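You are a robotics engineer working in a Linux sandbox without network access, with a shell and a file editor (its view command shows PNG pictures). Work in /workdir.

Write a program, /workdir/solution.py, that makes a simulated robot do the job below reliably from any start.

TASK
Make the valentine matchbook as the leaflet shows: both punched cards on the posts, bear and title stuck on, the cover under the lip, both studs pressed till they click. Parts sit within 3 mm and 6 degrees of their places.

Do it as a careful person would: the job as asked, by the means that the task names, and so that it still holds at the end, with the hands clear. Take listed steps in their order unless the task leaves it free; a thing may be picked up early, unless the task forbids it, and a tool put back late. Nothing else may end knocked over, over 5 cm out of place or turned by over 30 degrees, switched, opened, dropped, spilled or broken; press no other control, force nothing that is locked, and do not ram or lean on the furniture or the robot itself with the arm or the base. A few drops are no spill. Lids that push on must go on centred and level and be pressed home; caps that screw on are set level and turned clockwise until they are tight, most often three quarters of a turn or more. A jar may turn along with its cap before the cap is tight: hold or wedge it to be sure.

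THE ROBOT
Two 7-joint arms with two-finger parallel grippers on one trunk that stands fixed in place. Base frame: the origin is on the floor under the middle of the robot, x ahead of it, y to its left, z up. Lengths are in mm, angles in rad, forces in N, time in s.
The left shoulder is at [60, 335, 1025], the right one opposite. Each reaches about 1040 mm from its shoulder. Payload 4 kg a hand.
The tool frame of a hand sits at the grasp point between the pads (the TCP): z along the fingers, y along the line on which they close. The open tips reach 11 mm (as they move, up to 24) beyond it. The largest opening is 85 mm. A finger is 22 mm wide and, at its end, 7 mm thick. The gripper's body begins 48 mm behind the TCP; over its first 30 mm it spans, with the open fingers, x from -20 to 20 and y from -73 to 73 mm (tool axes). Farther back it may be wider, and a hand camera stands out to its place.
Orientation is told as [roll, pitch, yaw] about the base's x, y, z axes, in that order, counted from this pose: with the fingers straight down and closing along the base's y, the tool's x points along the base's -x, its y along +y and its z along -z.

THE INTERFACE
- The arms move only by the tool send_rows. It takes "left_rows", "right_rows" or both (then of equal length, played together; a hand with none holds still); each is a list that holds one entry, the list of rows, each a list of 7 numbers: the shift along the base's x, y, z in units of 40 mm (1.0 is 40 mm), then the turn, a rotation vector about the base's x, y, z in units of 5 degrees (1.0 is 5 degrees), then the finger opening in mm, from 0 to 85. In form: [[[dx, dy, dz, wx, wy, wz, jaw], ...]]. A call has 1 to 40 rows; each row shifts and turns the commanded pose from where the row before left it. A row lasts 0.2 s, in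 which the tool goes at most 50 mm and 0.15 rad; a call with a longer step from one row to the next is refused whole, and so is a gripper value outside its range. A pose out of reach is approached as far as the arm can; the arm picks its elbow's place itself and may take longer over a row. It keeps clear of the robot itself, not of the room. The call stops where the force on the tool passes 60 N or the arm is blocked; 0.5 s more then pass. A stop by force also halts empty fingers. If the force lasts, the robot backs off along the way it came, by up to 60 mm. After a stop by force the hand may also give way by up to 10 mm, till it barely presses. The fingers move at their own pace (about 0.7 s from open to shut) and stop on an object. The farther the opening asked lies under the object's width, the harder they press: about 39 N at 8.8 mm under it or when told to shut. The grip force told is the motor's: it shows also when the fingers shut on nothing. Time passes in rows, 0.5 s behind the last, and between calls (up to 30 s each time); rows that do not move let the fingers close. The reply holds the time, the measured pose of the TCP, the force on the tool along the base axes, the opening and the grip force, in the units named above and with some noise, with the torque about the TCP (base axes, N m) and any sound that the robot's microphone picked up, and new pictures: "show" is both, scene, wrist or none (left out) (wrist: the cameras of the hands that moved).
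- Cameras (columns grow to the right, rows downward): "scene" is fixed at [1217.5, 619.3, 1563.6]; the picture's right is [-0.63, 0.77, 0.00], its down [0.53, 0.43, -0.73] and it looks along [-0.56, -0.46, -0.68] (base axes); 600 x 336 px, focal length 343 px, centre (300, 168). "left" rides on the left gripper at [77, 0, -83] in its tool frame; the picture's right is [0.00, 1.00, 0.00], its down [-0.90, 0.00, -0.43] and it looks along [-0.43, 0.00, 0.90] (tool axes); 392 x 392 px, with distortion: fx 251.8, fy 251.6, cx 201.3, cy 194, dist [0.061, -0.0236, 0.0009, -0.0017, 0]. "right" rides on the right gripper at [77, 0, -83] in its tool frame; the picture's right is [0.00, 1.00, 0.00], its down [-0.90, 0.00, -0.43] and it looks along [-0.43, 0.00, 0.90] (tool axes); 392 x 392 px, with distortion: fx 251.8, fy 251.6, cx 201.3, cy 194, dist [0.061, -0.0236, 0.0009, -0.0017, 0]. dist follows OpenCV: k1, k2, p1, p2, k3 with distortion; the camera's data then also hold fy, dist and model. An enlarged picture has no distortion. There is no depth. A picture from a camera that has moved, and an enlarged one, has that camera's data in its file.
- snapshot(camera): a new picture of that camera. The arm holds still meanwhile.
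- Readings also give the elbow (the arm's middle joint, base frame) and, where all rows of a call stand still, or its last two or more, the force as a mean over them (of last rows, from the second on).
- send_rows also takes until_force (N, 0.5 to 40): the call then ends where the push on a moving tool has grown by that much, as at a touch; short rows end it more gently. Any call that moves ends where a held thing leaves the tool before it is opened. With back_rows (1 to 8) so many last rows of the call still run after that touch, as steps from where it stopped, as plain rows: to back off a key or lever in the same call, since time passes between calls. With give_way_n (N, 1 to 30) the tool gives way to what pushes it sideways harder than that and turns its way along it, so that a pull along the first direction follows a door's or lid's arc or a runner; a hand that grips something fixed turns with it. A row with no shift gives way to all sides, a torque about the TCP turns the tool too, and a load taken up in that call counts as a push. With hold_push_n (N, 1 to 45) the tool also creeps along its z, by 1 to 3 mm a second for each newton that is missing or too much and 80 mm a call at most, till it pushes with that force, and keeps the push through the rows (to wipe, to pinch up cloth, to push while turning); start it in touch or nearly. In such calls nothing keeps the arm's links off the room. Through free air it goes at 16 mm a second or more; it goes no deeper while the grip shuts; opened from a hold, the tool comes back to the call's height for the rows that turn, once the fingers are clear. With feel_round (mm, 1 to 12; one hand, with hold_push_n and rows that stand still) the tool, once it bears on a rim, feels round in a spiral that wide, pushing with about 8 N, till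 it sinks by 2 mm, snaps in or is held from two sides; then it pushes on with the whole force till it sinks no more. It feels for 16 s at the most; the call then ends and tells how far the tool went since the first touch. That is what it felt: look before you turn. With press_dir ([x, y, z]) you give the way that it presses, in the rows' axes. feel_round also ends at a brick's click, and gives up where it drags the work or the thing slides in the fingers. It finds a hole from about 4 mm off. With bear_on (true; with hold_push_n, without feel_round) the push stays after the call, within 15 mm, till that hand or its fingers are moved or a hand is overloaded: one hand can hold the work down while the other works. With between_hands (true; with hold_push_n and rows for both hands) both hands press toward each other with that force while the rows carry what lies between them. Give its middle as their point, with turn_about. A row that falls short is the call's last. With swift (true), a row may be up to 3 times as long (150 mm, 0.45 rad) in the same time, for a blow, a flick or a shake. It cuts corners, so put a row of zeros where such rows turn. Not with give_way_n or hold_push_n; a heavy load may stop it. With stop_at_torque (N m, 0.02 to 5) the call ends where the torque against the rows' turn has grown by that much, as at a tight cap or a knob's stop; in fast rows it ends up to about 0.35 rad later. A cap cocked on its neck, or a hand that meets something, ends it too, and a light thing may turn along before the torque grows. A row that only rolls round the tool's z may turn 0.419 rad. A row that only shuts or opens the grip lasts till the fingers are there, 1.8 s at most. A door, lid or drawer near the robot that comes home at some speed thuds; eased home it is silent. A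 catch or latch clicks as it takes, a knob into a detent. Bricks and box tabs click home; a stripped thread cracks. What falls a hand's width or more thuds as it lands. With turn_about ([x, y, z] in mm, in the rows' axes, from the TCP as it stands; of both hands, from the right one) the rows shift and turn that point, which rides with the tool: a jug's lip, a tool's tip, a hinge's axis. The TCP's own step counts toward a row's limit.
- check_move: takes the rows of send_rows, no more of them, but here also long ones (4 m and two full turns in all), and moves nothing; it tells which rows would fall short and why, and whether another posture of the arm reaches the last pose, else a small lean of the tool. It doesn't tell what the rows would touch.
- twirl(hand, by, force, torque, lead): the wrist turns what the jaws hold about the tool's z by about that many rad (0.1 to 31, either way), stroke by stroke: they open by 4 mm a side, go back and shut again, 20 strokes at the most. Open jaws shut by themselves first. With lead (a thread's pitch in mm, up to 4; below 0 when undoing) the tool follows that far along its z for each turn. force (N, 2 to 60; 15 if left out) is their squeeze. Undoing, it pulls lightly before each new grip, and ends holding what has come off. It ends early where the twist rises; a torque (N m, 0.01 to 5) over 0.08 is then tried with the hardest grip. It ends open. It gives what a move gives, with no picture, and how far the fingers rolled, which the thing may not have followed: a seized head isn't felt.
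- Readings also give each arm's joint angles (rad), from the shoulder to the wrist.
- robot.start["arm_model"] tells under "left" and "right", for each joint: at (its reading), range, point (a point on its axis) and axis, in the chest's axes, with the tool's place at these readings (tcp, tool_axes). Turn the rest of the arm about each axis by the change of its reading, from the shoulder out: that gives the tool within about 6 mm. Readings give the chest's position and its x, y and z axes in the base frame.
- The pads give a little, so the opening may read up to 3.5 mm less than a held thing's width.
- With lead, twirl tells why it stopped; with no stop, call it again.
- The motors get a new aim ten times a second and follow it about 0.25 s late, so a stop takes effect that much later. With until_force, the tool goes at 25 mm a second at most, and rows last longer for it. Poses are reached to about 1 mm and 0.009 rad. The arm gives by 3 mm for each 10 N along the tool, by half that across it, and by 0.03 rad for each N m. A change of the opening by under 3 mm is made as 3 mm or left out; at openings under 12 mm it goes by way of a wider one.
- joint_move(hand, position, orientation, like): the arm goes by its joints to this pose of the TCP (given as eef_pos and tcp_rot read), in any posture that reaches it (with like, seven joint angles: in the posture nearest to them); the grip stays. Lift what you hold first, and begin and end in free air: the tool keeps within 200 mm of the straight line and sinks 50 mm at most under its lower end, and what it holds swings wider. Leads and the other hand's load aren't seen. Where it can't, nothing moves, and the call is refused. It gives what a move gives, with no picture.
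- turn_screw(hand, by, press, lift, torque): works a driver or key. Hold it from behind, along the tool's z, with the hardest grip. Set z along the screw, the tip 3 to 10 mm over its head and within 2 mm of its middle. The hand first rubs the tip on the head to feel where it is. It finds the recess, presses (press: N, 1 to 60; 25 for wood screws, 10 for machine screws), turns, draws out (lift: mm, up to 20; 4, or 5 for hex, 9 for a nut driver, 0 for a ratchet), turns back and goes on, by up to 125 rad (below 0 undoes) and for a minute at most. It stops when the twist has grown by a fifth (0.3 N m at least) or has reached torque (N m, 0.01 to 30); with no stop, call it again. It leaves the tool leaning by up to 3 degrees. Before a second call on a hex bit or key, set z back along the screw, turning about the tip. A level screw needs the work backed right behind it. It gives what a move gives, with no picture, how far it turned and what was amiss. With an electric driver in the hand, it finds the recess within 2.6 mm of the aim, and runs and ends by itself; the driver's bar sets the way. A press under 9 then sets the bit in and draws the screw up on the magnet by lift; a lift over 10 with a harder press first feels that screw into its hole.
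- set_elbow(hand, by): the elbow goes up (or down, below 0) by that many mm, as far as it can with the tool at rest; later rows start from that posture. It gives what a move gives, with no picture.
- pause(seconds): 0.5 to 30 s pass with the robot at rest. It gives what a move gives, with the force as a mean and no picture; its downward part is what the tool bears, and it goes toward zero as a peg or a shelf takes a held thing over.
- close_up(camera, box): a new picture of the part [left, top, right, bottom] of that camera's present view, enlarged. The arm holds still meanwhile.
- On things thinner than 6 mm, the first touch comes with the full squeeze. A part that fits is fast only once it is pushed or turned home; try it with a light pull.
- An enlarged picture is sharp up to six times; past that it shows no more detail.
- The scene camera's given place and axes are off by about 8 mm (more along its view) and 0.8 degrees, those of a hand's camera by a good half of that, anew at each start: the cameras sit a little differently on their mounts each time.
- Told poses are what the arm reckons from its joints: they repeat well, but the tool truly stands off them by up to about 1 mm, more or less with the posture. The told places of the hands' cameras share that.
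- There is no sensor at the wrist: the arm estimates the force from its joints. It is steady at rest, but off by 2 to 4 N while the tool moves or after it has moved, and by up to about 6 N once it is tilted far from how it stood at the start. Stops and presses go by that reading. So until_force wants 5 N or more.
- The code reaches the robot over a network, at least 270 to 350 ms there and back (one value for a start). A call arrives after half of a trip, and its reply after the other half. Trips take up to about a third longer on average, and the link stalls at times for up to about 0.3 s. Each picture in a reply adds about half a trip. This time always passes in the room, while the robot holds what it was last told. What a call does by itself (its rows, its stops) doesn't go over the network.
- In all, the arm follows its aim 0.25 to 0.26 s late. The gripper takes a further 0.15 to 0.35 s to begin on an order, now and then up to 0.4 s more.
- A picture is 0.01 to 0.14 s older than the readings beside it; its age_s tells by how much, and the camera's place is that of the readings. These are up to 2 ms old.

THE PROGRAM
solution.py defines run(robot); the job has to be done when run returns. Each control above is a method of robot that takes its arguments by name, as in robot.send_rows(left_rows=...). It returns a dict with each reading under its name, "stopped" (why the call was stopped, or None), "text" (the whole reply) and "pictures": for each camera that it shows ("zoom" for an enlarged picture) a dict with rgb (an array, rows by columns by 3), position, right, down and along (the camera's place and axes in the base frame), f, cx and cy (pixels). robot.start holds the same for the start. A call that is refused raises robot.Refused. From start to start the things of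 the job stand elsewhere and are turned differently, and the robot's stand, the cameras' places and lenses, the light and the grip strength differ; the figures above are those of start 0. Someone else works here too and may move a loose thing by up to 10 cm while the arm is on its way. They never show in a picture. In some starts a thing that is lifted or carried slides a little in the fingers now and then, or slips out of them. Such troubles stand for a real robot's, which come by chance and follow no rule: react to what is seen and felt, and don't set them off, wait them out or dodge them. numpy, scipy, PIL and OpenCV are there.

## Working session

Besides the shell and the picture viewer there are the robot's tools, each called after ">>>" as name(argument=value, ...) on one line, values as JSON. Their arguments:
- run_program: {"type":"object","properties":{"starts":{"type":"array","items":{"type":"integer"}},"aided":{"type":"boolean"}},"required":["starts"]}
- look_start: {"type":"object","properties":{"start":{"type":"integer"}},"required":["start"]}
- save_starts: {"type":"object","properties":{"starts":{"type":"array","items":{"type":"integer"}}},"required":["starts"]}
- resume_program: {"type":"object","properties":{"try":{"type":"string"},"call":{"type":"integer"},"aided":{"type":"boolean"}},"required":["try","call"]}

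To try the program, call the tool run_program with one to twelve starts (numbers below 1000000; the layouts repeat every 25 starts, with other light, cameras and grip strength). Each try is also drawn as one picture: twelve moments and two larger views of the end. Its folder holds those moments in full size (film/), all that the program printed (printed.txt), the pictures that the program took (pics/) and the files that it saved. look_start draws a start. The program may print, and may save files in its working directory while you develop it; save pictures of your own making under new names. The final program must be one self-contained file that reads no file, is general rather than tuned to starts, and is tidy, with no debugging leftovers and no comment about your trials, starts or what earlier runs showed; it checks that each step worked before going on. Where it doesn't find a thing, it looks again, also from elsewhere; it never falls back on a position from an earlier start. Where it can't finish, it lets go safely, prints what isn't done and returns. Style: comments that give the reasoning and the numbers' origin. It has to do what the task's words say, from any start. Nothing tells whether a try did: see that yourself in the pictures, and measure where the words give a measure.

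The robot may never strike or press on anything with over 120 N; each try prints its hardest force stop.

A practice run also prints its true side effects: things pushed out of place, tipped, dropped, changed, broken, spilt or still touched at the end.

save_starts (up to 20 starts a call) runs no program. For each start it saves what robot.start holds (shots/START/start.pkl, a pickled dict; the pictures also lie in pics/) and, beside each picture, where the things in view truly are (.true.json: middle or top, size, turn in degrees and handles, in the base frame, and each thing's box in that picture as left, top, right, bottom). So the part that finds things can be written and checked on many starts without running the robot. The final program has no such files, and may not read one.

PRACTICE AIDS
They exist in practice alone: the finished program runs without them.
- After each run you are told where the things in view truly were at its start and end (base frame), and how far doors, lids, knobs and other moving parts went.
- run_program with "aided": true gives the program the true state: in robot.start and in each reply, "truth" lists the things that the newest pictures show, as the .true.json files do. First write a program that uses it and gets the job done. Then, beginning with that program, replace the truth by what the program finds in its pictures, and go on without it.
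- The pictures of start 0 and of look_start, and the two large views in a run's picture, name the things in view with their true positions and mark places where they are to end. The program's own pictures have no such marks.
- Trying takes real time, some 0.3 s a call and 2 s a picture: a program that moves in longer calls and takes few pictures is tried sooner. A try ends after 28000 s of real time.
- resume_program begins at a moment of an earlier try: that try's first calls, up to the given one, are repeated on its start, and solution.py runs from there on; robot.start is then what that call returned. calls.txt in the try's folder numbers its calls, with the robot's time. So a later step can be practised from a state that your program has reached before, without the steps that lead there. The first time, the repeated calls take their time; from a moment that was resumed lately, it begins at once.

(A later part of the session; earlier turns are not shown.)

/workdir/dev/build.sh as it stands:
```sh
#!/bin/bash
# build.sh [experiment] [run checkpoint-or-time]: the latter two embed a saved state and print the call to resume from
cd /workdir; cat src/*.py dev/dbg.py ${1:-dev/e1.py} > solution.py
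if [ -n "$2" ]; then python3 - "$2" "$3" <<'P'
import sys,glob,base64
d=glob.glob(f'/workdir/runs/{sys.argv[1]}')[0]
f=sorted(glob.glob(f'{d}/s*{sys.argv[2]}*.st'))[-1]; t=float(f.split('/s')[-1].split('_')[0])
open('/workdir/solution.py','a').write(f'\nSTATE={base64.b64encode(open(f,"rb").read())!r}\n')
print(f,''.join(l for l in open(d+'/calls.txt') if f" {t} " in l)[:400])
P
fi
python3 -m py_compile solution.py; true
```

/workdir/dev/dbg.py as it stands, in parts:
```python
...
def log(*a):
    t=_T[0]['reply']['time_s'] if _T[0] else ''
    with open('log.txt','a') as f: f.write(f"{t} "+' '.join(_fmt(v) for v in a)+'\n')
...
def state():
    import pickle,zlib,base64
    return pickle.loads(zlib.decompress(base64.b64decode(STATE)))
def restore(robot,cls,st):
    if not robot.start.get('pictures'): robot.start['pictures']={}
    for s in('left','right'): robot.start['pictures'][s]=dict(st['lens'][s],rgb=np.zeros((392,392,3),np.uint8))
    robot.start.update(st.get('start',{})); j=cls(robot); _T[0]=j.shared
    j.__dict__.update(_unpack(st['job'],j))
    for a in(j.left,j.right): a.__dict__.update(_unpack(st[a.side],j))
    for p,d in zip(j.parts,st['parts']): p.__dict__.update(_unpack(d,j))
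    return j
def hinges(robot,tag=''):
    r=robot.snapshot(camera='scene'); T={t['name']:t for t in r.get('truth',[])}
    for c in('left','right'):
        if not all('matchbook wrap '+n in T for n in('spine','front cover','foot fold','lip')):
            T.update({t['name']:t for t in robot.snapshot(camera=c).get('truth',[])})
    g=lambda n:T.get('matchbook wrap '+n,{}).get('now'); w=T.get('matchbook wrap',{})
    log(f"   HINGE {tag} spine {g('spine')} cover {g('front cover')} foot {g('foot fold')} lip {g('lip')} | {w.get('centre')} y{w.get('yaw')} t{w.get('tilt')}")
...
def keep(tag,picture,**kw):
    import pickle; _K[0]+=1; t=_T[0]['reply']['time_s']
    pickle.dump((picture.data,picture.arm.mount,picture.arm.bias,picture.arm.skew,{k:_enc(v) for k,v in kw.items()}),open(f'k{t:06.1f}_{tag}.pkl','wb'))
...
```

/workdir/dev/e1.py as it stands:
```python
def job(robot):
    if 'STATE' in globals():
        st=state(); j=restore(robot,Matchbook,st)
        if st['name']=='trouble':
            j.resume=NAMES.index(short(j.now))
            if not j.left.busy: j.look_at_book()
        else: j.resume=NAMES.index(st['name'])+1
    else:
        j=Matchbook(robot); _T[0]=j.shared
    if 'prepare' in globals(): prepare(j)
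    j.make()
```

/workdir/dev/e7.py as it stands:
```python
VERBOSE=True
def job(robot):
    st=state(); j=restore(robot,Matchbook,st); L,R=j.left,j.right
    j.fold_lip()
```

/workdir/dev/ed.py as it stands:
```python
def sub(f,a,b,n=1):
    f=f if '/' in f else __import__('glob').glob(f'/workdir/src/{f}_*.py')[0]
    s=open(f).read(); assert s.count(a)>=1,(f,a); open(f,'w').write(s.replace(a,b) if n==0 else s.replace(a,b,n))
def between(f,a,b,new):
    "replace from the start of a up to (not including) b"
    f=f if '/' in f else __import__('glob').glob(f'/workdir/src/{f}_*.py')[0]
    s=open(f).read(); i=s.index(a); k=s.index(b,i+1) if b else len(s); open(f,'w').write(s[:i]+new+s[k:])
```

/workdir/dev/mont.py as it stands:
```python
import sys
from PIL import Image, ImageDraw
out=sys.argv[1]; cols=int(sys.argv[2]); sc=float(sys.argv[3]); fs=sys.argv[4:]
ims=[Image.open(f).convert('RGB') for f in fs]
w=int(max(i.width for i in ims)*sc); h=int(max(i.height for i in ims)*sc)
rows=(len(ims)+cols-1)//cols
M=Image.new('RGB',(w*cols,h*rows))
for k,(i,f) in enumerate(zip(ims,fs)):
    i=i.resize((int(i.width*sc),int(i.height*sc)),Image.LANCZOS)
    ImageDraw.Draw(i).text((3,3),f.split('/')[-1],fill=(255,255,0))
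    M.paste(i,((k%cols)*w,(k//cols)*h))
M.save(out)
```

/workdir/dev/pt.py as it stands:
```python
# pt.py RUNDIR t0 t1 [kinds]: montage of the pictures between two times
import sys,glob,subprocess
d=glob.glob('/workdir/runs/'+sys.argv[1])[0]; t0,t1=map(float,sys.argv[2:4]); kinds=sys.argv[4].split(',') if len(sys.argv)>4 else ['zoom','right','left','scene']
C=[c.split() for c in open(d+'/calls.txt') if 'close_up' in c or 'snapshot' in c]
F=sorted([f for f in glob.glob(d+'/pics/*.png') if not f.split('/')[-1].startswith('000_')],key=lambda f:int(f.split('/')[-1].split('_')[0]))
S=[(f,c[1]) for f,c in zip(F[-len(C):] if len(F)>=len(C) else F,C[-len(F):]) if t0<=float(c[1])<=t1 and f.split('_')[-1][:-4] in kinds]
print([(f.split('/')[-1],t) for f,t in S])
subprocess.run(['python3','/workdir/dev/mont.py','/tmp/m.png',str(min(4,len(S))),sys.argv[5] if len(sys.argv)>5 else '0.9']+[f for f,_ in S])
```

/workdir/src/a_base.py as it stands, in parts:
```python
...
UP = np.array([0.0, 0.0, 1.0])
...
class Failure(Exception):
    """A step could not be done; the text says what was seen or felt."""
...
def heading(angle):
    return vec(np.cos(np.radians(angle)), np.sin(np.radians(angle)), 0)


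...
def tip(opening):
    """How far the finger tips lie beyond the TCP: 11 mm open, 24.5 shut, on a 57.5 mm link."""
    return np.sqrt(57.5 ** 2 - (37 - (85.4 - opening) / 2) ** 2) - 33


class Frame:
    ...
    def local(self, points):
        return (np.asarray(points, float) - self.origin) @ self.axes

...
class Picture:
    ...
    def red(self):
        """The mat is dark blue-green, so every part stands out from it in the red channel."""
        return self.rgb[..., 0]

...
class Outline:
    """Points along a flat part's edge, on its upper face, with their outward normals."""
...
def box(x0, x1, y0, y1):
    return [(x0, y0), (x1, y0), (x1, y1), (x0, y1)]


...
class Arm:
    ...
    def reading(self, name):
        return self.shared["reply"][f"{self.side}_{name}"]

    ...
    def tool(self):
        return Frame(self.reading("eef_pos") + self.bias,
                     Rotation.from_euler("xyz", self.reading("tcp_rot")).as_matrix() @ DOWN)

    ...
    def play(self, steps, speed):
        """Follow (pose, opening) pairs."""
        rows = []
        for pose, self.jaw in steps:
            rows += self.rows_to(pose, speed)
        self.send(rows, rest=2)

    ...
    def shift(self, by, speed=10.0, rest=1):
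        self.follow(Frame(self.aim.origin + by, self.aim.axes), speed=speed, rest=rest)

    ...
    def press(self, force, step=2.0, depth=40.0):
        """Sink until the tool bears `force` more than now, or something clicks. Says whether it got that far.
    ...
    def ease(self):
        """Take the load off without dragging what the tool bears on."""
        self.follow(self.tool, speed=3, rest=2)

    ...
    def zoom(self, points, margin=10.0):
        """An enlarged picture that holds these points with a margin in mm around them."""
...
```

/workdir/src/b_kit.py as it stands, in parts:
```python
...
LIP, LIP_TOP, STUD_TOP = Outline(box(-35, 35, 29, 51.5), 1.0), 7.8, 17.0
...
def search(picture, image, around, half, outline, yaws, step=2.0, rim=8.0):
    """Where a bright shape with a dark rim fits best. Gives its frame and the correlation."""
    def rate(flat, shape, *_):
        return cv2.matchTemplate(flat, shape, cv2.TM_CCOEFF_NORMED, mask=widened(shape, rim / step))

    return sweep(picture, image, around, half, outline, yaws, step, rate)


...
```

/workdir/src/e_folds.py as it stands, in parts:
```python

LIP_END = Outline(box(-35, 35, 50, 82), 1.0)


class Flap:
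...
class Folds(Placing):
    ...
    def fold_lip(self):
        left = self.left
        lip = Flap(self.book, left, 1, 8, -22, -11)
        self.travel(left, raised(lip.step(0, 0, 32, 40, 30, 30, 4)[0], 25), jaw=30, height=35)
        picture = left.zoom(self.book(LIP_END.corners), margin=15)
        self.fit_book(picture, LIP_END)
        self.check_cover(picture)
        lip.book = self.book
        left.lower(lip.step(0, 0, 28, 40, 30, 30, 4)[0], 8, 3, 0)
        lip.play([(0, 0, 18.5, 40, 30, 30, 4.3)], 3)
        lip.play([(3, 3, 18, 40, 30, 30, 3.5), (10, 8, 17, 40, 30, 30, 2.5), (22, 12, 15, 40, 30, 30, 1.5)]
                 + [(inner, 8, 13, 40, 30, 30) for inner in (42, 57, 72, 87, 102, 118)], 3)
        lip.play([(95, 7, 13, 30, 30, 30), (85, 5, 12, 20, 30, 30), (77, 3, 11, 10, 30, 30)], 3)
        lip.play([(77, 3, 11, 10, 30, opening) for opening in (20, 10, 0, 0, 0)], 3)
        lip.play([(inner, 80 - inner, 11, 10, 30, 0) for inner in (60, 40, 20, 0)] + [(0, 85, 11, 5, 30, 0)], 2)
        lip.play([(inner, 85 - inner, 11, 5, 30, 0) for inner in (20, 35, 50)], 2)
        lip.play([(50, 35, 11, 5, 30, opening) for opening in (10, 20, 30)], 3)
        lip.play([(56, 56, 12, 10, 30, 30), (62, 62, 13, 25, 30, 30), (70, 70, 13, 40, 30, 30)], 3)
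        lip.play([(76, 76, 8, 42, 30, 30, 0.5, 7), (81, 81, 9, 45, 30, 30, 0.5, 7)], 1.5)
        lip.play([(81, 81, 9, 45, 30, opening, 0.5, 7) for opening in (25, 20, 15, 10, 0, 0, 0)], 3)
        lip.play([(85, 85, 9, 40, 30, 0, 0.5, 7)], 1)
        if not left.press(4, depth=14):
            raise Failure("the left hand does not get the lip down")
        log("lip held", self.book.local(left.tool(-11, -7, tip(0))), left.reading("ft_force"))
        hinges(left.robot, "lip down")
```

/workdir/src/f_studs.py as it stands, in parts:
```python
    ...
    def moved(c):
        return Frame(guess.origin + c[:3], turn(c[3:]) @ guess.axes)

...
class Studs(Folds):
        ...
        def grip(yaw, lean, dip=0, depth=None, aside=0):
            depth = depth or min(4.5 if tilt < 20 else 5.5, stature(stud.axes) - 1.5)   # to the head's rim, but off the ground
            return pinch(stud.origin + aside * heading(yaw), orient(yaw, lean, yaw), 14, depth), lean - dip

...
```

```bash
cd /workdir; python3 - <<'E'
import sys; sys.path.insert(0,'dev')
from ed import *
between('e','''        lip.play([(56, 56, 12, 10, 30, 30)''',None,'''        for _ in range(3):
            if self.lay_lip(lip):
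                return
            lip.play([(70, 70, 9, 40, 30, opening, 0.5, 7) for opening in (0, 10, 20, 30, 30)]
                     + [(62, 62, 16, 25, 30, 30), (56, 56, 16, 10, 30, 30)], 3)
        raise Failure("the lip's holes do not come over the posts")

    def see_hole(self, slope):
        """The lip's free hole and the finger's edge that bears on the lip, both in the book's frame."""
        left = self.left
        finger = self.book.local(left.tool(-11, -7 - left.jaw / 2, tip(left.jaw)))
        around = self.book.moved((18, *finger[1:]), (-slope, 0, 0))
        picture = left.zoom(around.origin, 16)
        darkness = -np.minimum(picture.red(), 1.8 * picture.rgb[..., 2])    # lip and print alike; brass counts as dark
        hole, score = search(picture, darkness, around, (2, 7), LIP_HOLE, [0], 0.25, 2.5)
        log("hole", around.local(hole.origin), score, finger); keep("hole", picture, around=around)
        if score < 0.5:
            raise Failure("the lip's hole is not to be seen")
        return self.book.local(hole.origin), finger

    def lay_lip(self, lip):
        """Push the standing lip over and down. Says whether its holes have come over the posts.

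        The finger does not slide on it, and each millimetre too far skews the foot by 7 degrees.
        So each stage starts from where the finger is seen to bear, beside holes that lie 9 mm from the crease.
        """
        def along(angle):
            hole, finger = self.see_hole(180 - 2 * angle)
            return 9 + (hole - finger)[1] / np.cos(np.radians(180 - 2 * angle))

        lip.play([(45, 35, 12, 5, 30, 30, 2), (45, 35, 16, 5, 30, 30, 2), (56, 56, 16, 10, 30, 30),
                  (62, 62, 16, 25, 30, 30), (70, 70, 16, 40, 30, 30)], 3)
        at = along(70)
        lip.play([(75, 75, at, 42, 30, 30, 0.5, 7), (80, 80, at, 45, 30, 30, 0.5, 7)], 1.5)
        lip.play([(80, 80, at, 45, 30, opening, 0.5, 7) for opening in (25, 20, 15, 10, 0, 0, 0)], 3)
        lip.play([(86, 86, along(80), 40, 30, 0, 0.5, 7)], 1)
        down = self.left.press(4, depth=14)
        hole, _ = self.see_hole(0)
        log("lip held", hole, self.left.reading("ft_force"))
        hinges(self.left.robot, "lip down")
        return down and abs(hole[1] - 43) < 2.2
''')
sub('e','''LIP_END = Outline(box(-35, 35, 50, 82), 1.0)
''','''LIP_END = Outline(box(-35, 35, 50, 82), 1.0)
LIP_HOLE = Outline([2.2 * heading(a)[:2] for a in range(0, 360, 20)], 0.0)
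''')
E
dev/build.sh dev/e7.py 054_start62 cover
```

```text
/workdir/runs/054_start62/s0820.2_cover.st 419 820.2 s send_rows
```

>>> resume_program(try="runs/054_start62", call=419, aided=true)

```text
start 62: the program ran to its end; ended at 877 s after 34 calls; force stops 0; side effects: mb book cover is still touched; mb book foot is still touched; mb book lip is still touched; picture: runs/062_start62/film.png
truly, at the start (base frame, mm): blue punched card middle [725.0, 155.0, 771.0], turned 178.0 degrees; pink punched card middle [725.0, -275.0, 771.0], turned -178.0 degrees; padded bear sticker middle [630.0, 138.0, 771.0], turned 180.0 degrees; padded title sticker middle [630.0, -295.0, 771.0], turned 180.0 degrees; red press stud middle [634.0, -9.0, 766.0], turned 163.0 degrees; red press stud middle [758.0, -90.0, 766.0], turned 4.0 degrees; matchbook wrap front cover middle [690.0, -133.0, 768.0], turned to -0.0 degrees (shut 90.0, open 0.0); matchbook wrap spine middle [690.0, -86.0, 768.0], turned to -0.0 degrees (shut 90.0, open 0.0); grey project board middle [685.0, -60.0, 760.0], turned -90.0 degrees; matchbook wrap middle [690.0, -30.0, 768.0], turned 180.0 degrees; matchbook wrap foot fold middle [690.0, 26.0, 768.0], turned to 0.0 degrees (shut 90.0, open 0.0); matchbook wrap lip middle [690.0, 41.0, 768.0], turned to 0.0 degrees (shut 90.0, open 0.0); matchbook leaflet middle [675.0, 463.0, 883.0], turned -95.0 degrees; floral card scrap middle [886.0, -204.0, 756.0], turned -92.0 degrees
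truly, at the end (base frame, mm): pink punched card middle [690.0, -28.0, 771.0], turned 180.0 degrees; padded title sticker middle [631.0, -295.0, 771.0], turned 180.0 degrees; red press stud middle [616.0, -235.0, 770.0], turned -7.0 degrees; red press stud middle [616.0, -190.0, 770.0], turned 5.0 degrees; matchbook wrap front cover middle [691.0, -38.0, 774.0], turned to 96.0 degrees (shut 90.0, open 0.0); matchbook wrap middle [691.0, -30.0, 768.0], turned 180.0 degrees; matchbook wrap foot fold middle [691.0, 20.0, 772.0], turned to 125.7 degrees (shut 90.0, open 0.0); matchbook wrap lip middle [691.0, 8.0, 781.0], turned to 21.4 degrees (shut 90.0, open 0.0); grey project board middle [686.0, -60.0, 760.0], turned -90.0 degrees; matchbook wrap spine middle [691.0, -82.0, 772.0], turned to 85.1 degrees (shut 90.0, open 0.0); floral card scrap middle [886.0, -204.0, 756.0], turned -92.0 degrees; decorated library card middle [968.0, -128.0, 765.0], turned -68.0 degrees; black craft mat middle [999.0, -101.0, 753.0], turned -90.0 degrees; envelope cutout middle [963.0, 135.0, 757.0], turned -90.0 degrees; scoring board middle [1020.0, -87.0, 762.0], turned -89.0 degrees; black jar lid middle [1013.0, 58.0, 769.0], turned -89.0 degrees
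truly, parts that move: matchbook wrap front cover turns from 90 (shut) to 0 (open) degrees: -0 at the start, -0 to 96 on the way, 96 at the end; matchbook wrap spine turns from 90 (shut) to 0 (open) degrees: -0 at the start, -0 to 87.7 on the way, 85.1 at the end; matchbook wrap foot fold turns from 90 (shut) to 0 (open) degrees: 0 at the start, -0.2 to 125.7 on the way, 125.7 at the end; matchbook wrap lip turns from 90 (shut) to 0 (open) degrees: 0 at the start, 0 to 85 on the way, 21.4 at the end
```

```bash
cd /workdir; cat runs/062_start62/log.txt | cut -c1-200;  python3 dev/pt.py 062_start62 850 1000 zoom 0.9
```

```text
824.0 book <[0.56, 0.4, -0.27] y-0.28 t0.0> 80
824.0 cover check 0.09
831.2    HINGE (0, 0) spine 87.2 cover 93.9 foot 1.1 lip 0.3 | [691.0, -30.0, 768.0] y180.0 t0
837.0    HINGE (118, 8) spine 87.3 cover 93.9 foot 117.8 lip 6.5 | [691.0, -30.0, 768.0] y180.0 t0
839.9    HINGE (77, 3) spine 87.4 cover 93.8 foot 78.1 lip 1.8 | [691.0, -30.0, 768.0] y180.0 t0
844.1    HINGE (77, 3) spine 87.4 cover 93.7 foot 76.9 lip 3.1 | [691.0, -30.0, 768.0] y180.0 t0
847.8    HINGE (0, 85) spine 87.4 cover 93.7 foot -0.2 lip 85.0 | [691.0, -30.0, 768.0] y180.0 t0
850.8    HINGE (50, 35) spine 87.5 cover 93.7 foot 40.7 lip 44.8 | [691.0, -30.0, 768.0] y180.0 t0
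853.7    HINGE (50, 35) spine 87.5 cover 93.6 foot 62.4 lip 20.1 | [691.0, -30.0, 768.0] y180.0 t0
858.3    HINGE (70, 70) spine 87.6 cover 93.6 foot 94.8 lip 39.3 | [691.0, -30.0, 768.0] y180.0 t0
858.3 hole [0.0, -2.75, -0.0] 0.93 [-20.35, 48.09, 13.37]
861.4    HINGE (80, 80) spine 87.6 cover 93.6 foot 110.4 lip 26.9 | [691.0, -30.0, 768.0] y180.0 t0
865.5    HINGE (80, 80) spine 87.6 cover 93.5 foot 109.0 lip 25.8 | [691.0, -30.0, 768.0] y180.0 t0
865.5 hole [0.75, -7.0, -0.0] 0.85 [-21.27, 48.03, 9.4]
868.2    HINGE (86, 86) spine 87.6 cover 93.5 foot 105.4 lip 33.0 | [691.0, -30.0, 768.0] y180.0 t0
876.1 hole [-0.75, 6.0, 0.0] 0.28 [-20.86, 50.81, 3.12]
876.1 CRASH run:1862>job:1873>fold_lip:1299>lay_lip:1335>see_hole:1315 Failure("the lip's hole is not to be seen")
[('494_zoom.png', '859.1'), ('499_zoom.png', '866.4'), ('506_zoom.png', '876.4')]
```

View /tmp/m.png

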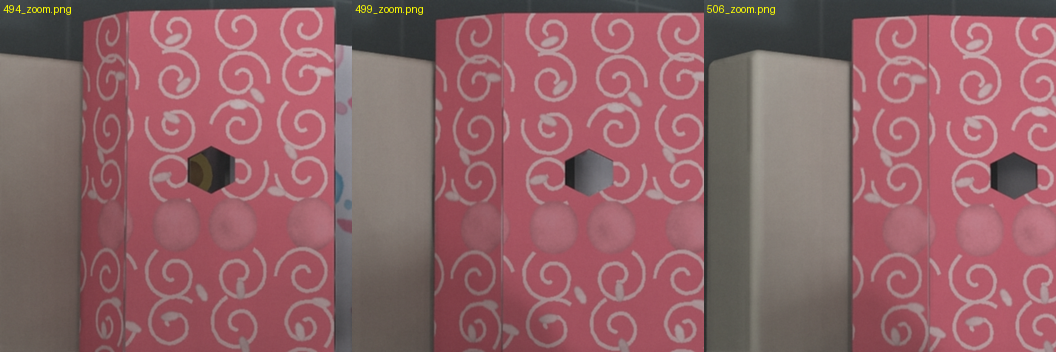

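```bash
cd /workdir; python3 - <<'E'
import sys; sys.path.insert(0,'dev')
from ed import *
between('e','''                 + [(inner, 8, 13, 40, 30, 30) for inner in (42''','''        for _ in range(3):
            if self.lay''','''                 + [(inner, 8, 13, 40, 30, 30) for inner in (42, 57)] + [(70, 5, 12, 25, 30, 30), (77, 3, 11, 10, 30, 30)], 3)
        lip.play([(77, 3, 11, 10, 30, opening) for opening in (20, 10, 0, 0, 0)], 3)
        lip.play([(inner, 80 - inner, 11, 10, 30, 0) for inner in (60, 40, 20, 0)]
                 + [(0, outer, 11, 90 - outer, 30, 0) for outer in (86, 92, 98)], 2)
        lip.play([(inner, 85 - inner, 11, 5, 30, 0) for inner in (0, 20, 35)], 2)
        lip.play([(35, 50, 11, 5, 30, opening) for opening in (10, 20, 30)], 3)
''')
sub('e','''[(45, 35, 12, 5, 30, 30, 2), (45, 35, 16, 5, 30, 30, 2),''','''[(35, 50, 12, 5, 30, 30, 2), (35, 50, 16, 5, 30, 30, 2),''')
E
dev/build.sh dev/e7.py 054_start62 cover
```

```text
/workdir/runs/054_start62/s0820.2_cover.st 419 820.2 s send_rows
```

>>> resume_program(try="runs/054_start62", call=419, aided=true)

```text
start 62: the program ran to its end; ended at 875 s after 33 calls; force stops 0; side effects: mb book cover is still touched; mb book lip is still touched; picture: runs/063_start62/film.png
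truly, at the start (base frame, mm): blue punched card middle [725.0, 155.0, 771.0], turned 178.0 degrees; pink punched card middle [725.0, -275.0, 771.0], turned -178.0 degrees; padded bear sticker middle [630.0, 138.0, 771.0], turned 180.0 degrees; padded title sticker middle [630.0, -295.0, 771.0], turned 180.0 degrees; red press stud middle [634.0, -9.0, 766.0], turned 163.0 degrees; red press stud middle [758.0, -90.0, 766.0], turned 4.0 degrees; matchbook wrap front cover middle [690.0, -133.0, 768.0], turned to -0.0 degrees (shut 90.0, open 0.0); matchbook wrap spine middle [690.0, -86.0, 768.0], turned to -0.0 degrees (shut 90.0, open 0.0); grey project board middle [685.0, -60.0, 760.0], turned -90.0 degrees; matchbook wrap middle [690.0, -30.0, 768.0], turned 180.0 degrees; matchbook wrap foot fold middle [690.0, 26.0, 768.0], turned to 0.0 degrees (shut 90.0, open 0.0); matchbook wrap lip middle [690.0, 41.0, 768.0], turned to 0.0 degrees (shut 90.0, open 0.0); matchbook leaflet middle [675.0, 463.0, 883.0], turned -95.0 degrees; floral card scrap middle [886.0, -204.0, 756.0], turned -92.0 degrees
truly, at the end (base frame, mm): pink punched card middle [690.0, -28.0, 771.0], turned 180.0 degrees; padded title sticker middle [631.0, -295.0, 771.0], turned 180.0 degrees; red press stud middle [616.0, -235.0, 770.0], turned -7.0 degrees; red press stud middle [616.0, -190.0, 770.0], turned 5.0 degrees; matchbook wrap front cover middle [691.0, -37.0, 774.0], turned to 93.6 degrees (shut 90.0, open 0.0); matchbook wrap middle [691.0, -30.0, 768.0], turned 180.0 degrees; matchbook wrap lip middle [691.0, 15.0, 776.0], turned to 113.3 degrees (shut 90.0, open 0.0); matchbook wrap foot fold middle [691.0, 24.0, 772.0], turned to 64.8 degrees (shut 90.0, open 0.0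); grey project board middle [686.0, -60.0, 760.0], turned -90.0 degrees; matchbook wrap spine middle [691.0, -82.0, 772.0], turned to 87.5 degrees (shut 90.0, open 0.0); floral card scrap middle [886.0, -204.0, 756.0], turned -92.0 degrees; decorated library card middle [968.0, -128.0, 765.0], turned -68.0 degrees; black craft mat middle [999.0, -101.0, 753.0], turned -90.0 degrees; envelope cutout middle [963.0, 135.0, 757.0], turned -90.0 degrees; black jar lid middle [1013.0, 58.0, 769.0], turned -89.0 degrees; scoring board middle [1020.0, -87.0, 762.0], turned -89.0 degrees
truly, parts that move: matchbook wrap front cover turns from 90 (shut) to 0 (open) degrees: -0 at the start, -0 to 94.1 on the way, 93.6 at the end; matchbook wrap spine turns from 90 (shut) to 0 (open) degrees: -0 at the start, -0 to 87.5 on the way, 87.5 at the end; matchbook wrap foot fold turns from 90 (shut) to 0 (open) degrees: 0 at the start, 0 to 77.3 on the way, 64.8 at the end; matchbook wrap lip turns from 90 (shut) to 0 (open) degrees: 0 at the start, 0 to 113.4 on the way, 113.3 at the end
```

```bash
cd /workdir; cat runs/063_start62/log.txt | cut -c1-200; dev/build.sh dev/e7.py 054_start63 cover
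```

```text
824.0 book <[0.56, 0.4, -0.27] y-0.28 t0.0> 80
824.0 cover check 0.09
831.2    HINGE (0, 0) spine 87.2 cover 93.9 foot 1.1 lip 0.3 | [691.0, -30.0, 768.0] y180.0 t0
837.1    HINGE (77, 3) spine 87.3 cover 93.8 foot 76.8 lip 6.1 | [691.0, -30.0, 768.0] y180.0 t0
840.4    HINGE (77, 3) spine 87.4 cover 93.8 foot 75.4 lip 4.7 | [691.0, -30.0, 768.0] y180.0 t0
845.0    HINGE (0, 98) spine 87.4 cover 93.8 foot 8.0 lip 89.7 | [691.0, -30.0, 768.0] y180.0 t0
848.6    HINGE (35, 50) spine 87.4 cover 93.7 foot 39.2 lip 46.0 | [691.0, -30.0, 768.0] y180.0 t0
851.6    HINGE (35, 50) spine 87.4 cover 93.7 foot 35.5 lip 52.4 | [691.0, -30.0, 768.0] y180.0 t0
856.0    HINGE (70, 70) spine 87.5 cover 93.7 foot 60.3 lip 80.9 | [691.0, -30.0, 768.0] y180.0 t0
856.0 hole [0.5, 2.0, 0.0] 0.91 [-20.81, 48.38, 13.98]
859.0    HINGE (80, 80) spine 87.5 cover 93.7 foot 67.0 lip 89.2 | [691.0, -30.0, 768.0] y180.0 t0
862.4    HINGE (80, 80) spine 87.5 cover 93.6 foot 61.5 lip 93.2 | [691.0, -30.0, 768.0] y180.0 t0
862.4 hole [0.75, 4.5, -0.0] 0.92 [-21.1, 43.19, 11.89]
866.0    HINGE (86, 86) spine 87.5 cover 93.6 foot 66.2 lip 99.4 | [691.0, -30.0, 768.0] y180.0 t0
874.1 hole [1.0, 5.75, 0.0] 0.88 [-20.93, 38.94, 5.06]
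874.1 lip held [19.0, 44.69, 5.06] [0.5, 2.3, 5.5]
874.1    HINGE lip down spine 87.5 cover 93.6 foot 64.8 lip 113.3 | [691.0, -30.0, 768.0] y180.0 t0
/workdir/runs/054_start63/s0645.1_cover.st 327 645.1 s send_rows
```

```bash
cd /workdir; python3 - <<'E'
import sys; sys.path.insert(0,'dev')
from ed import *
between('e','''                 + [(inner, 8, 13, 40, 30, 30) for inner in (42''',None,'''                 + [(inner, 8, 13, 40, 30, 30) for inner in (42, 57, 72, 87, 102, 118)], 3)
        lip.play([(95, 7, 13, 30, 30, 30), (85, 5, 12, 20, 30, 30), (77, 3, 11, 10, 30, 30)], 3)
        lip.play([(77, 3, 11, 10, 30, opening) for opening in (20, 10, 0, 0, 0)], 3)
        lip.play([(inner, 80 - inner, 11, 10, 30, 0) for inner in (60, 40, 20, 0)] + [(0, 85, 11, 5, 30, 0)], 2)
        lip.play([(inner, 85 - inner, 11, 5, 30, 0) for inner in (20, 35, 48)], 2)
        left.grip(30)                       # the arm keeps still: the fingers open late and would carry the lip along
        lip.play([(45, 38, 11, 5, 30, 30), (56, 56, 12, 10, 30, 30), (62, 62, 13, 25, 30, 30), (70, 70, 13, 40, 30, 30)], 3)
        lip.play([(76, 76, 8, 42, 30, 30, 0.5, 7), (81, 81, 9, 45, 30, 30, 0.5, 7)], 1.5)
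        lip.play([(81, 81, 9, 45, 30, opening, 0.5, 7) for opening in (25, 20, 15, 10, 0, 0, 0)], 1)
        lip.play([(85, 85, 9, 40, 30, 0, 0.5, 7)], 1)
        self.seat_lip()

    def lip_error(self):
        """By how much the lip's free hole lies beyond its post."""
        around = self.book.moved((18, 43, LIP_TOP))
        picture = self.left.zoom(around.origin, 16)
        darkness = -np.minimum(picture.red(), 1.8 * picture.rgb[..., 2])    # red and white count alike, brass as dark
        hole, score = search(picture, darkness, around, (2, 8), LIP_HOLE, [0], 0.25, 2.5)
        log("hole", around.local(hole.origin), score, self.book.local(self.left.tool(-11, -7, tip(0))), self.left.reading("ft_force")); keep("hole", picture, around=around)
        hinges(self.left.robot, "lip down")
        if score < 0.5:
            raise Failure("the lip's hole is not to be seen")
        return around.local(hole.origin)[1]

    def seat_lip(self):
        """Press the lip down and work it along till its holes lie over the posts."""
        left, along = self.left, self.book.axes[:, 1]
        if not left.press(4, depth=14):
            raise Failure("the left hand does not get the lip down")
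        if self.lip_error() < -2.5:         # the foot leans in; pressed beyond the posts, the lip levers it up
            left.ease()
            left.shift(6 * UP - 7 * along, speed=2)
            left.press(6, depth=14)
        for _ in range(5):
            error = self.lip_error()
            if abs(error) < 1:
                return
            left.shift(-np.clip(error, -2, 2) * along, speed=0.5, rest=2)
''')
E
cat > dev/e8.py <<'E'
VERBOSE=True
def job(robot):
    st=state(); j=restore(robot,Matchbook,st); L,R=j.left,j.right
    L.aim=L.tool; L.jaw=0
    j.seat_lip()
E
dev/build.sh dev/e8.py 054_start62 folded
```

```text
/workdir/runs/054_start62/s0872.0_folded.st 442 872.0 s send_rows
```

>>> resume_program(try="runs/054_start62", call=436, aided=true)

```text
start 62: the program ran to its end; ended at 895 s after 26 calls; force stops 0; side effects: mb book cover is still touched; mb book lip is still touched; picture: runs/064_start62/film.png
truly, at the start (base frame, mm): blue punched card middle [725.0, 155.0, 771.0], turned 178.0 degrees; pink punched card middle [725.0, -275.0, 771.0], turned -178.0 degrees; padded bear sticker middle [630.0, 138.0, 771.0], turned 180.0 degrees; padded title sticker middle [630.0, -295.0, 771.0], turned 180.0 degrees; red press stud middle [634.0, -9.0, 766.0], turned 163.0 degrees; red press stud middle [758.0, -90.0, 766.0], turned 4.0 degrees; matchbook wrap front cover middle [690.0, -133.0, 768.0], turned to -0.0 degrees (shut 90.0, open 0.0); matchbook wrap spine middle [690.0, -86.0, 768.0], turned to -0.0 degrees (shut 90.0, open 0.0); grey project board middle [685.0, -60.0, 760.0], turned -90.0 degrees; matchbook wrap middle [690.0, -30.0, 768.0], turned 180.0 degrees; matchbook wrap foot fold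 middle [690.0, 26.0, 768.0], turned to 0.0 degrees (shut 90.0, open 0.0); matchbook wrap lip middle [690.0, 41.0, 768.0], turned to 0.0 degrees (shut 90.0, open 0.0); matchbook leaflet middle [675.0, 463.0, 883.0], turned -95.0 degrees; floral card scrap middle [886.0, -204.0, 756.0], turned -92.0 degrees
truly, at the end (base frame, mm): pink punched card middle [690.0, -28.0, 771.0], turned 180.0 degrees; padded title sticker middle [631.0, -295.0, 771.0], turned 180.0 degrees; red press stud middle [616.0, -235.0, 770.0], turned -7.0 degrees; red press stud middle [616.0, -190.0, 770.0], turned 5.0 degrees; matchbook wrap front cover middle [691.0, -37.0, 774.0], turned to 93.4 degrees (shut 90.0, open 0.0); matchbook wrap middle [691.0, -29.0, 768.0], turned 180.0 degrees; matchbook wrap lip middle [691.0, 10.0, 776.0], turned to 85.3 degrees (shut 90.0, open 0.0); matchbook wrap foot fold middle [691.0, 22.0, 773.0], turned to 97.1 degrees (shut 90.0, open 0.0); grey project board middle [686.0, -60.0, 760.0], turned -90.0 degrees; matchbook wrap spine middle [691.0, -82.0, 772.0], turned to 87.7 degrees (shut 90.0, open 0.0); floral card scrap middle [886.0, -204.0, 756.0], turned -92.0 degrees; decorated library card middle [968.0, -128.0, 765.0], turned -68.0 degrees; black craft mat middle [999.0, -101.0, 753.0], turned -90.0 degrees; envelope cutout middle [963.0, 135.0, 757.0], turned -90.0 degrees; black jar lid middle [1013.0, 58.0, 769.0], turned -89.0 degrees; scoring board middle [1020.0, -87.0, 762.0], turned -89.0 degrees
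truly, parts that move: matchbook wrap front cover turns from 90 (shut) to 0 (open) degrees: -0 at the start, -0 to 93.6 on the way, 93.4 at the end; matchbook wrap spine turns from 90 (shut) to 0 (open) degrees: -0 at the start, -0 to 87.7 on the way, 87.7 at the end; matchbook wrap foot fold turns from 90 (shut) to 0 (open) degrees: 0 at the start, 0 to 120.7 on the way, 97.1 at the end; matchbook wrap lip turns from 90 (shut) to 0 (open) degrees: 0 at the start, 0 to 85.3 on the way, 85.3 at the end
```

```bash
cd /workdir; cat runs/064_start62/log.txt | cut -c1-200; dev/build.sh dev/e7.py 054_start62 cover
```

```text
867.7 hole [0.75, -4.25, 0.0] 0.83 [-20.74, 43.38, 6.24] [1.4, 0.8, 5.8]
867.7    HINGE lip down spine 87.6 cover 93.5 foot 119.5 lip 46.4 | [691.0, -30.0, 768.0] y180.0 t0
881.7 hole [0.5, -3.75, 0.0] 0.87 [-20.38, 36.07, 6.59] [0.3, 2.4, 8.3]
881.7    HINGE lip down spine 87.7 cover 93.4 foot 117.2 lip 53.1 | [691.0, -30.0, 768.0] y180.0 t0
884.7 hole [0.5, -4.0, 0.0] 0.89 [-20.36, 36.19, 6.24] [2.3, -0.4, 7.0]
884.7    HINGE lip down spine 87.7 cover 93.4 foot 116.0 lip 56.2 | [691.0, -30.0, 768.0] y180.0 t0
887.7 hole [0.5, -3.75, 0.0] 0.91 [-20.29, 36.55, 5.65] [3.3, -2.6, 6.0]
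887.7    HINGE lip down spine 87.7 cover 93.4 foot 114.0 lip 61.0 | [691.0, -30.0, 768.0] y180.0 t0
890.9 hole [0.5, -2.5, 0.0] 0.92 [-20.31, 37.75, 5.35] [3.1, -3.4, 5.3]
890.9    HINGE lip down spine 87.7 cover 93.4 foot 108.7 lip 71.1 | [691.0, -29.0, 768.0] y180.0 t0
893.9 hole [0.5, -0.75, 0.0] 0.93 [-20.82, 39.65, 5.15] [2.7, -3.6, 5.3]
893.9    HINGE lip down spine 87.7 cover 93.4 foot 97.1 lip 85.3 | [691.0, -29.0, 768.0] y180.0 t0
/workdir/runs/054_start62/s0820.2_cover.st 419 820.2 s send_rows
```

>>> resume_program(try="runs/054_start62", call=419, aided=true)

```text
start 62: the program ran to its end; ended at 881 s after 34 calls; force stops 0; side effects: mb book cover is still touched; mb book lip is still touched; picture: runs/065_start62/film.png
truly, at the start (base frame, mm): blue punched card middle [725.0, 155.0, 771.0], turned 178.0 degrees; pink punched card middle [725.0, -275.0, 771.0], turned -178.0 degrees; padded bear sticker middle [630.0, 138.0, 771.0], turned 180.0 degrees; padded title sticker middle [630.0, -295.0, 771.0], turned 180.0 degrees; red press stud middle [634.0, -9.0, 766.0], turned 163.0 degrees; red press stud middle [758.0, -90.0, 766.0], turned 4.0 degrees; matchbook wrap front cover middle [690.0, -133.0, 768.0], turned to -0.0 degrees (shut 90.0, open 0.0); matchbook wrap spine middle [690.0, -86.0, 768.0], turned to -0.0 degrees (shut 90.0, open 0.0); grey project board middle [685.0, -60.0, 760.0], turned -90.0 degrees; matchbook wrap middle [690.0, -30.0, 768.0], turned 180.0 degrees; matchbook wrap foot fold middle [690.0, 26.0, 768.0], turned to 0.0 degrees (shut 90.0, open 0.0); matchbook wrap lip middle [690.0, 41.0, 768.0], turned to 0.0 degrees (shut 90.0, open 0.0); matchbook leaflet middle [675.0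, 463.0, 883.0], turned -95.0 degrees; floral card scrap middle [886.0, -204.0, 756.0], turned -92.0 degrees
truly, at the end (base frame, mm): pink punched card middle [690.0, -28.0, 771.0], turned 180.0 degrees; padded title sticker middle [631.0, -295.0, 771.0], turned 180.0 degrees; red press stud middle [616.0, -235.0, 770.0], turned -7.0 degrees; red press stud middle [616.0, -190.0, 770.0], turned 5.0 degrees; matchbook wrap front cover middle [691.0, -37.0, 774.0], turned to 93.5 degrees (shut 90.0, open 0.0); matchbook wrap middle [691.0, -30.0, 768.0], turned 180.0 degrees; matchbook wrap foot fold middle [691.0, 22.0, 773.0], turned to 90.5 degrees (shut 90.0, open 0.0); matchbook wrap lip middle [691.0, 11.0, 776.0], turned to 95.4 degrees (shut 90.0, open 0.0); grey project board middle [686.0, -60.0, 760.0], turned -90.0 degrees; matchbook wrap spine middle [691.0, -82.0, 772.0], turned to 87.8 degrees (shut 90.0, open 0.0); floral card scrap middle [886.0, -204.0, 756.0], turned -92.0 degrees; decorated library card middle [968.0, -128.0, 765.0], turned -68.0 degrees; black craft mat middle [999.0, -101.0, 753.0], turned -90.0 degrees; envelope cutout middle [963.0, 135.0, 757.0], turned -90.0 degrees; black jar lid middle [1013.0, 58.0, 769.0], turned -89.0 degrees; scoring board middle [1020.0, -87.0, 762.0], turned -89.0 degrees
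truly, parts that move: matchbook wrap front cover turns from 90 (shut) to 0 (open) degrees: -0 at the start, -0 to 94.1 on the way, 93.5 at the end; matchbook wrap spine turns from 90 (shut) to 0 (open) degrees: -0 at the start, -0 to 87.8 on the way, 87.8 at the end; matchbook wrap foot fold turns from 90 (shut) to 0 (open) degrees: 0 at the start, -0.7 to 117.5 on the way, 90.5 at the end; matchbook wrap lip turns from 90 (shut) to 0 (open) degrees: 0 at the start, 0 to 95.8 on the way, 95.4 at the end
```

```bash
cd /workdir; cat runs/065_start62/log.txt | cut -c1-200
```

```text
824.0 book <[0.58, 0.36, -0.29] y-0.26 t0.0> 80
824.0 cover check 0.09
831.0    HINGE (0, 0) spine 87.2 cover 94.0 foot 1.3 lip 0.5 | [691.0, -30.0, 768.0] y180.0 t0
836.7    HINGE (118, 8) spine 87.3 cover 93.9 foot 117.5 lip 7.4 | [691.0, -30.0, 768.0] y180.0 t0
839.8    HINGE (77, 3) spine 87.3 cover 93.8 foot 79.9 lip 1.9 | [691.0, -30.0, 768.0] y180.0 t0
843.9    HINGE (77, 3) spine 87.4 cover 93.8 foot 78.1 lip 2.1 | [691.0, -30.0, 768.0] y180.0 t0
847.7    HINGE (0, 85) spine 87.4 cover 93.7 foot -0.6 lip 85.4 | [691.0, -30.0, 768.0] y180.0 t0
850.5    HINGE (48, 37) spine 87.5 cover 93.7 foot 42.4 lip 42.9 | [691.0, -30.0, 768.0] y180.0 t0
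857.6    HINGE (70, 70) spine 87.6 cover 93.6 foot 73.3 lip 67.8 | [691.0, -30.0, 768.0] y180.0 t0
860.0    HINGE (81, 81) spine 87.6 cover 93.6 foot 90.8 lip 69.0 | [691.0, -30.0, 768.0] y180.0 t0
868.0    HINGE (81, 81) spine 87.7 cover 93.5 foot 80.3 lip 78.6 | [691.0, -30.0, 768.0] y180.0 t0
870.5    HINGE (85, 85) spine 87.7 cover 93.5 foot 90.6 lip 74.2 | [691.0, -30.0, 768.0] y180.0 t0
878.5 hole [0.25, 0.75, 0.0] 0.94 [-21.72, 43.95, 4.57] [0.0, 0.8, 8.4]
878.5    HINGE lip down spine 87.8 cover 93.5 foot 90.2 lip 95.7 | [691.0, -30.0, 768.0] y180.0 t0
878.5 hole [0.5, 0.75, 0.0] 0.94 [-21.72, 43.95, 4.57] [0.0, 0.8, 8.4]
878.5    HINGE lip down spine 87.8 cover 93.5 foot 90.4 lip 95.4 | [691.0, -30.0, 768.0] y180.0 t0
```

```bash
cd /workdir; python3 - <<'E'
import sys; sys.path.insert(0,'dev')
from ed import *
between('e','''        if self.lip_error() < -2.5:''',None,'''        error = self.lip_error()
        if error < -2.5:                    # the foot leans in; pressed beyond the posts, the lip levers it up
            left.ease()
            left.shift(6 * UP - 7 * along, speed=2)
            left.press(6, depth=14)
        for _ in range(6):
            if abs(error) > 1.5:            # a stud's point finds the post through a hole that is this far off
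                left.shift(-np.clip(error, -2, 2) * along, speed=0.5, rest=2)
                error = self.lip_error()
        if abs(error) > 3:
            raise Failure("the lip's holes do not come over the posts")
''')
E
dev/build.sh dev/e4.py
```

```text
(no output)
```

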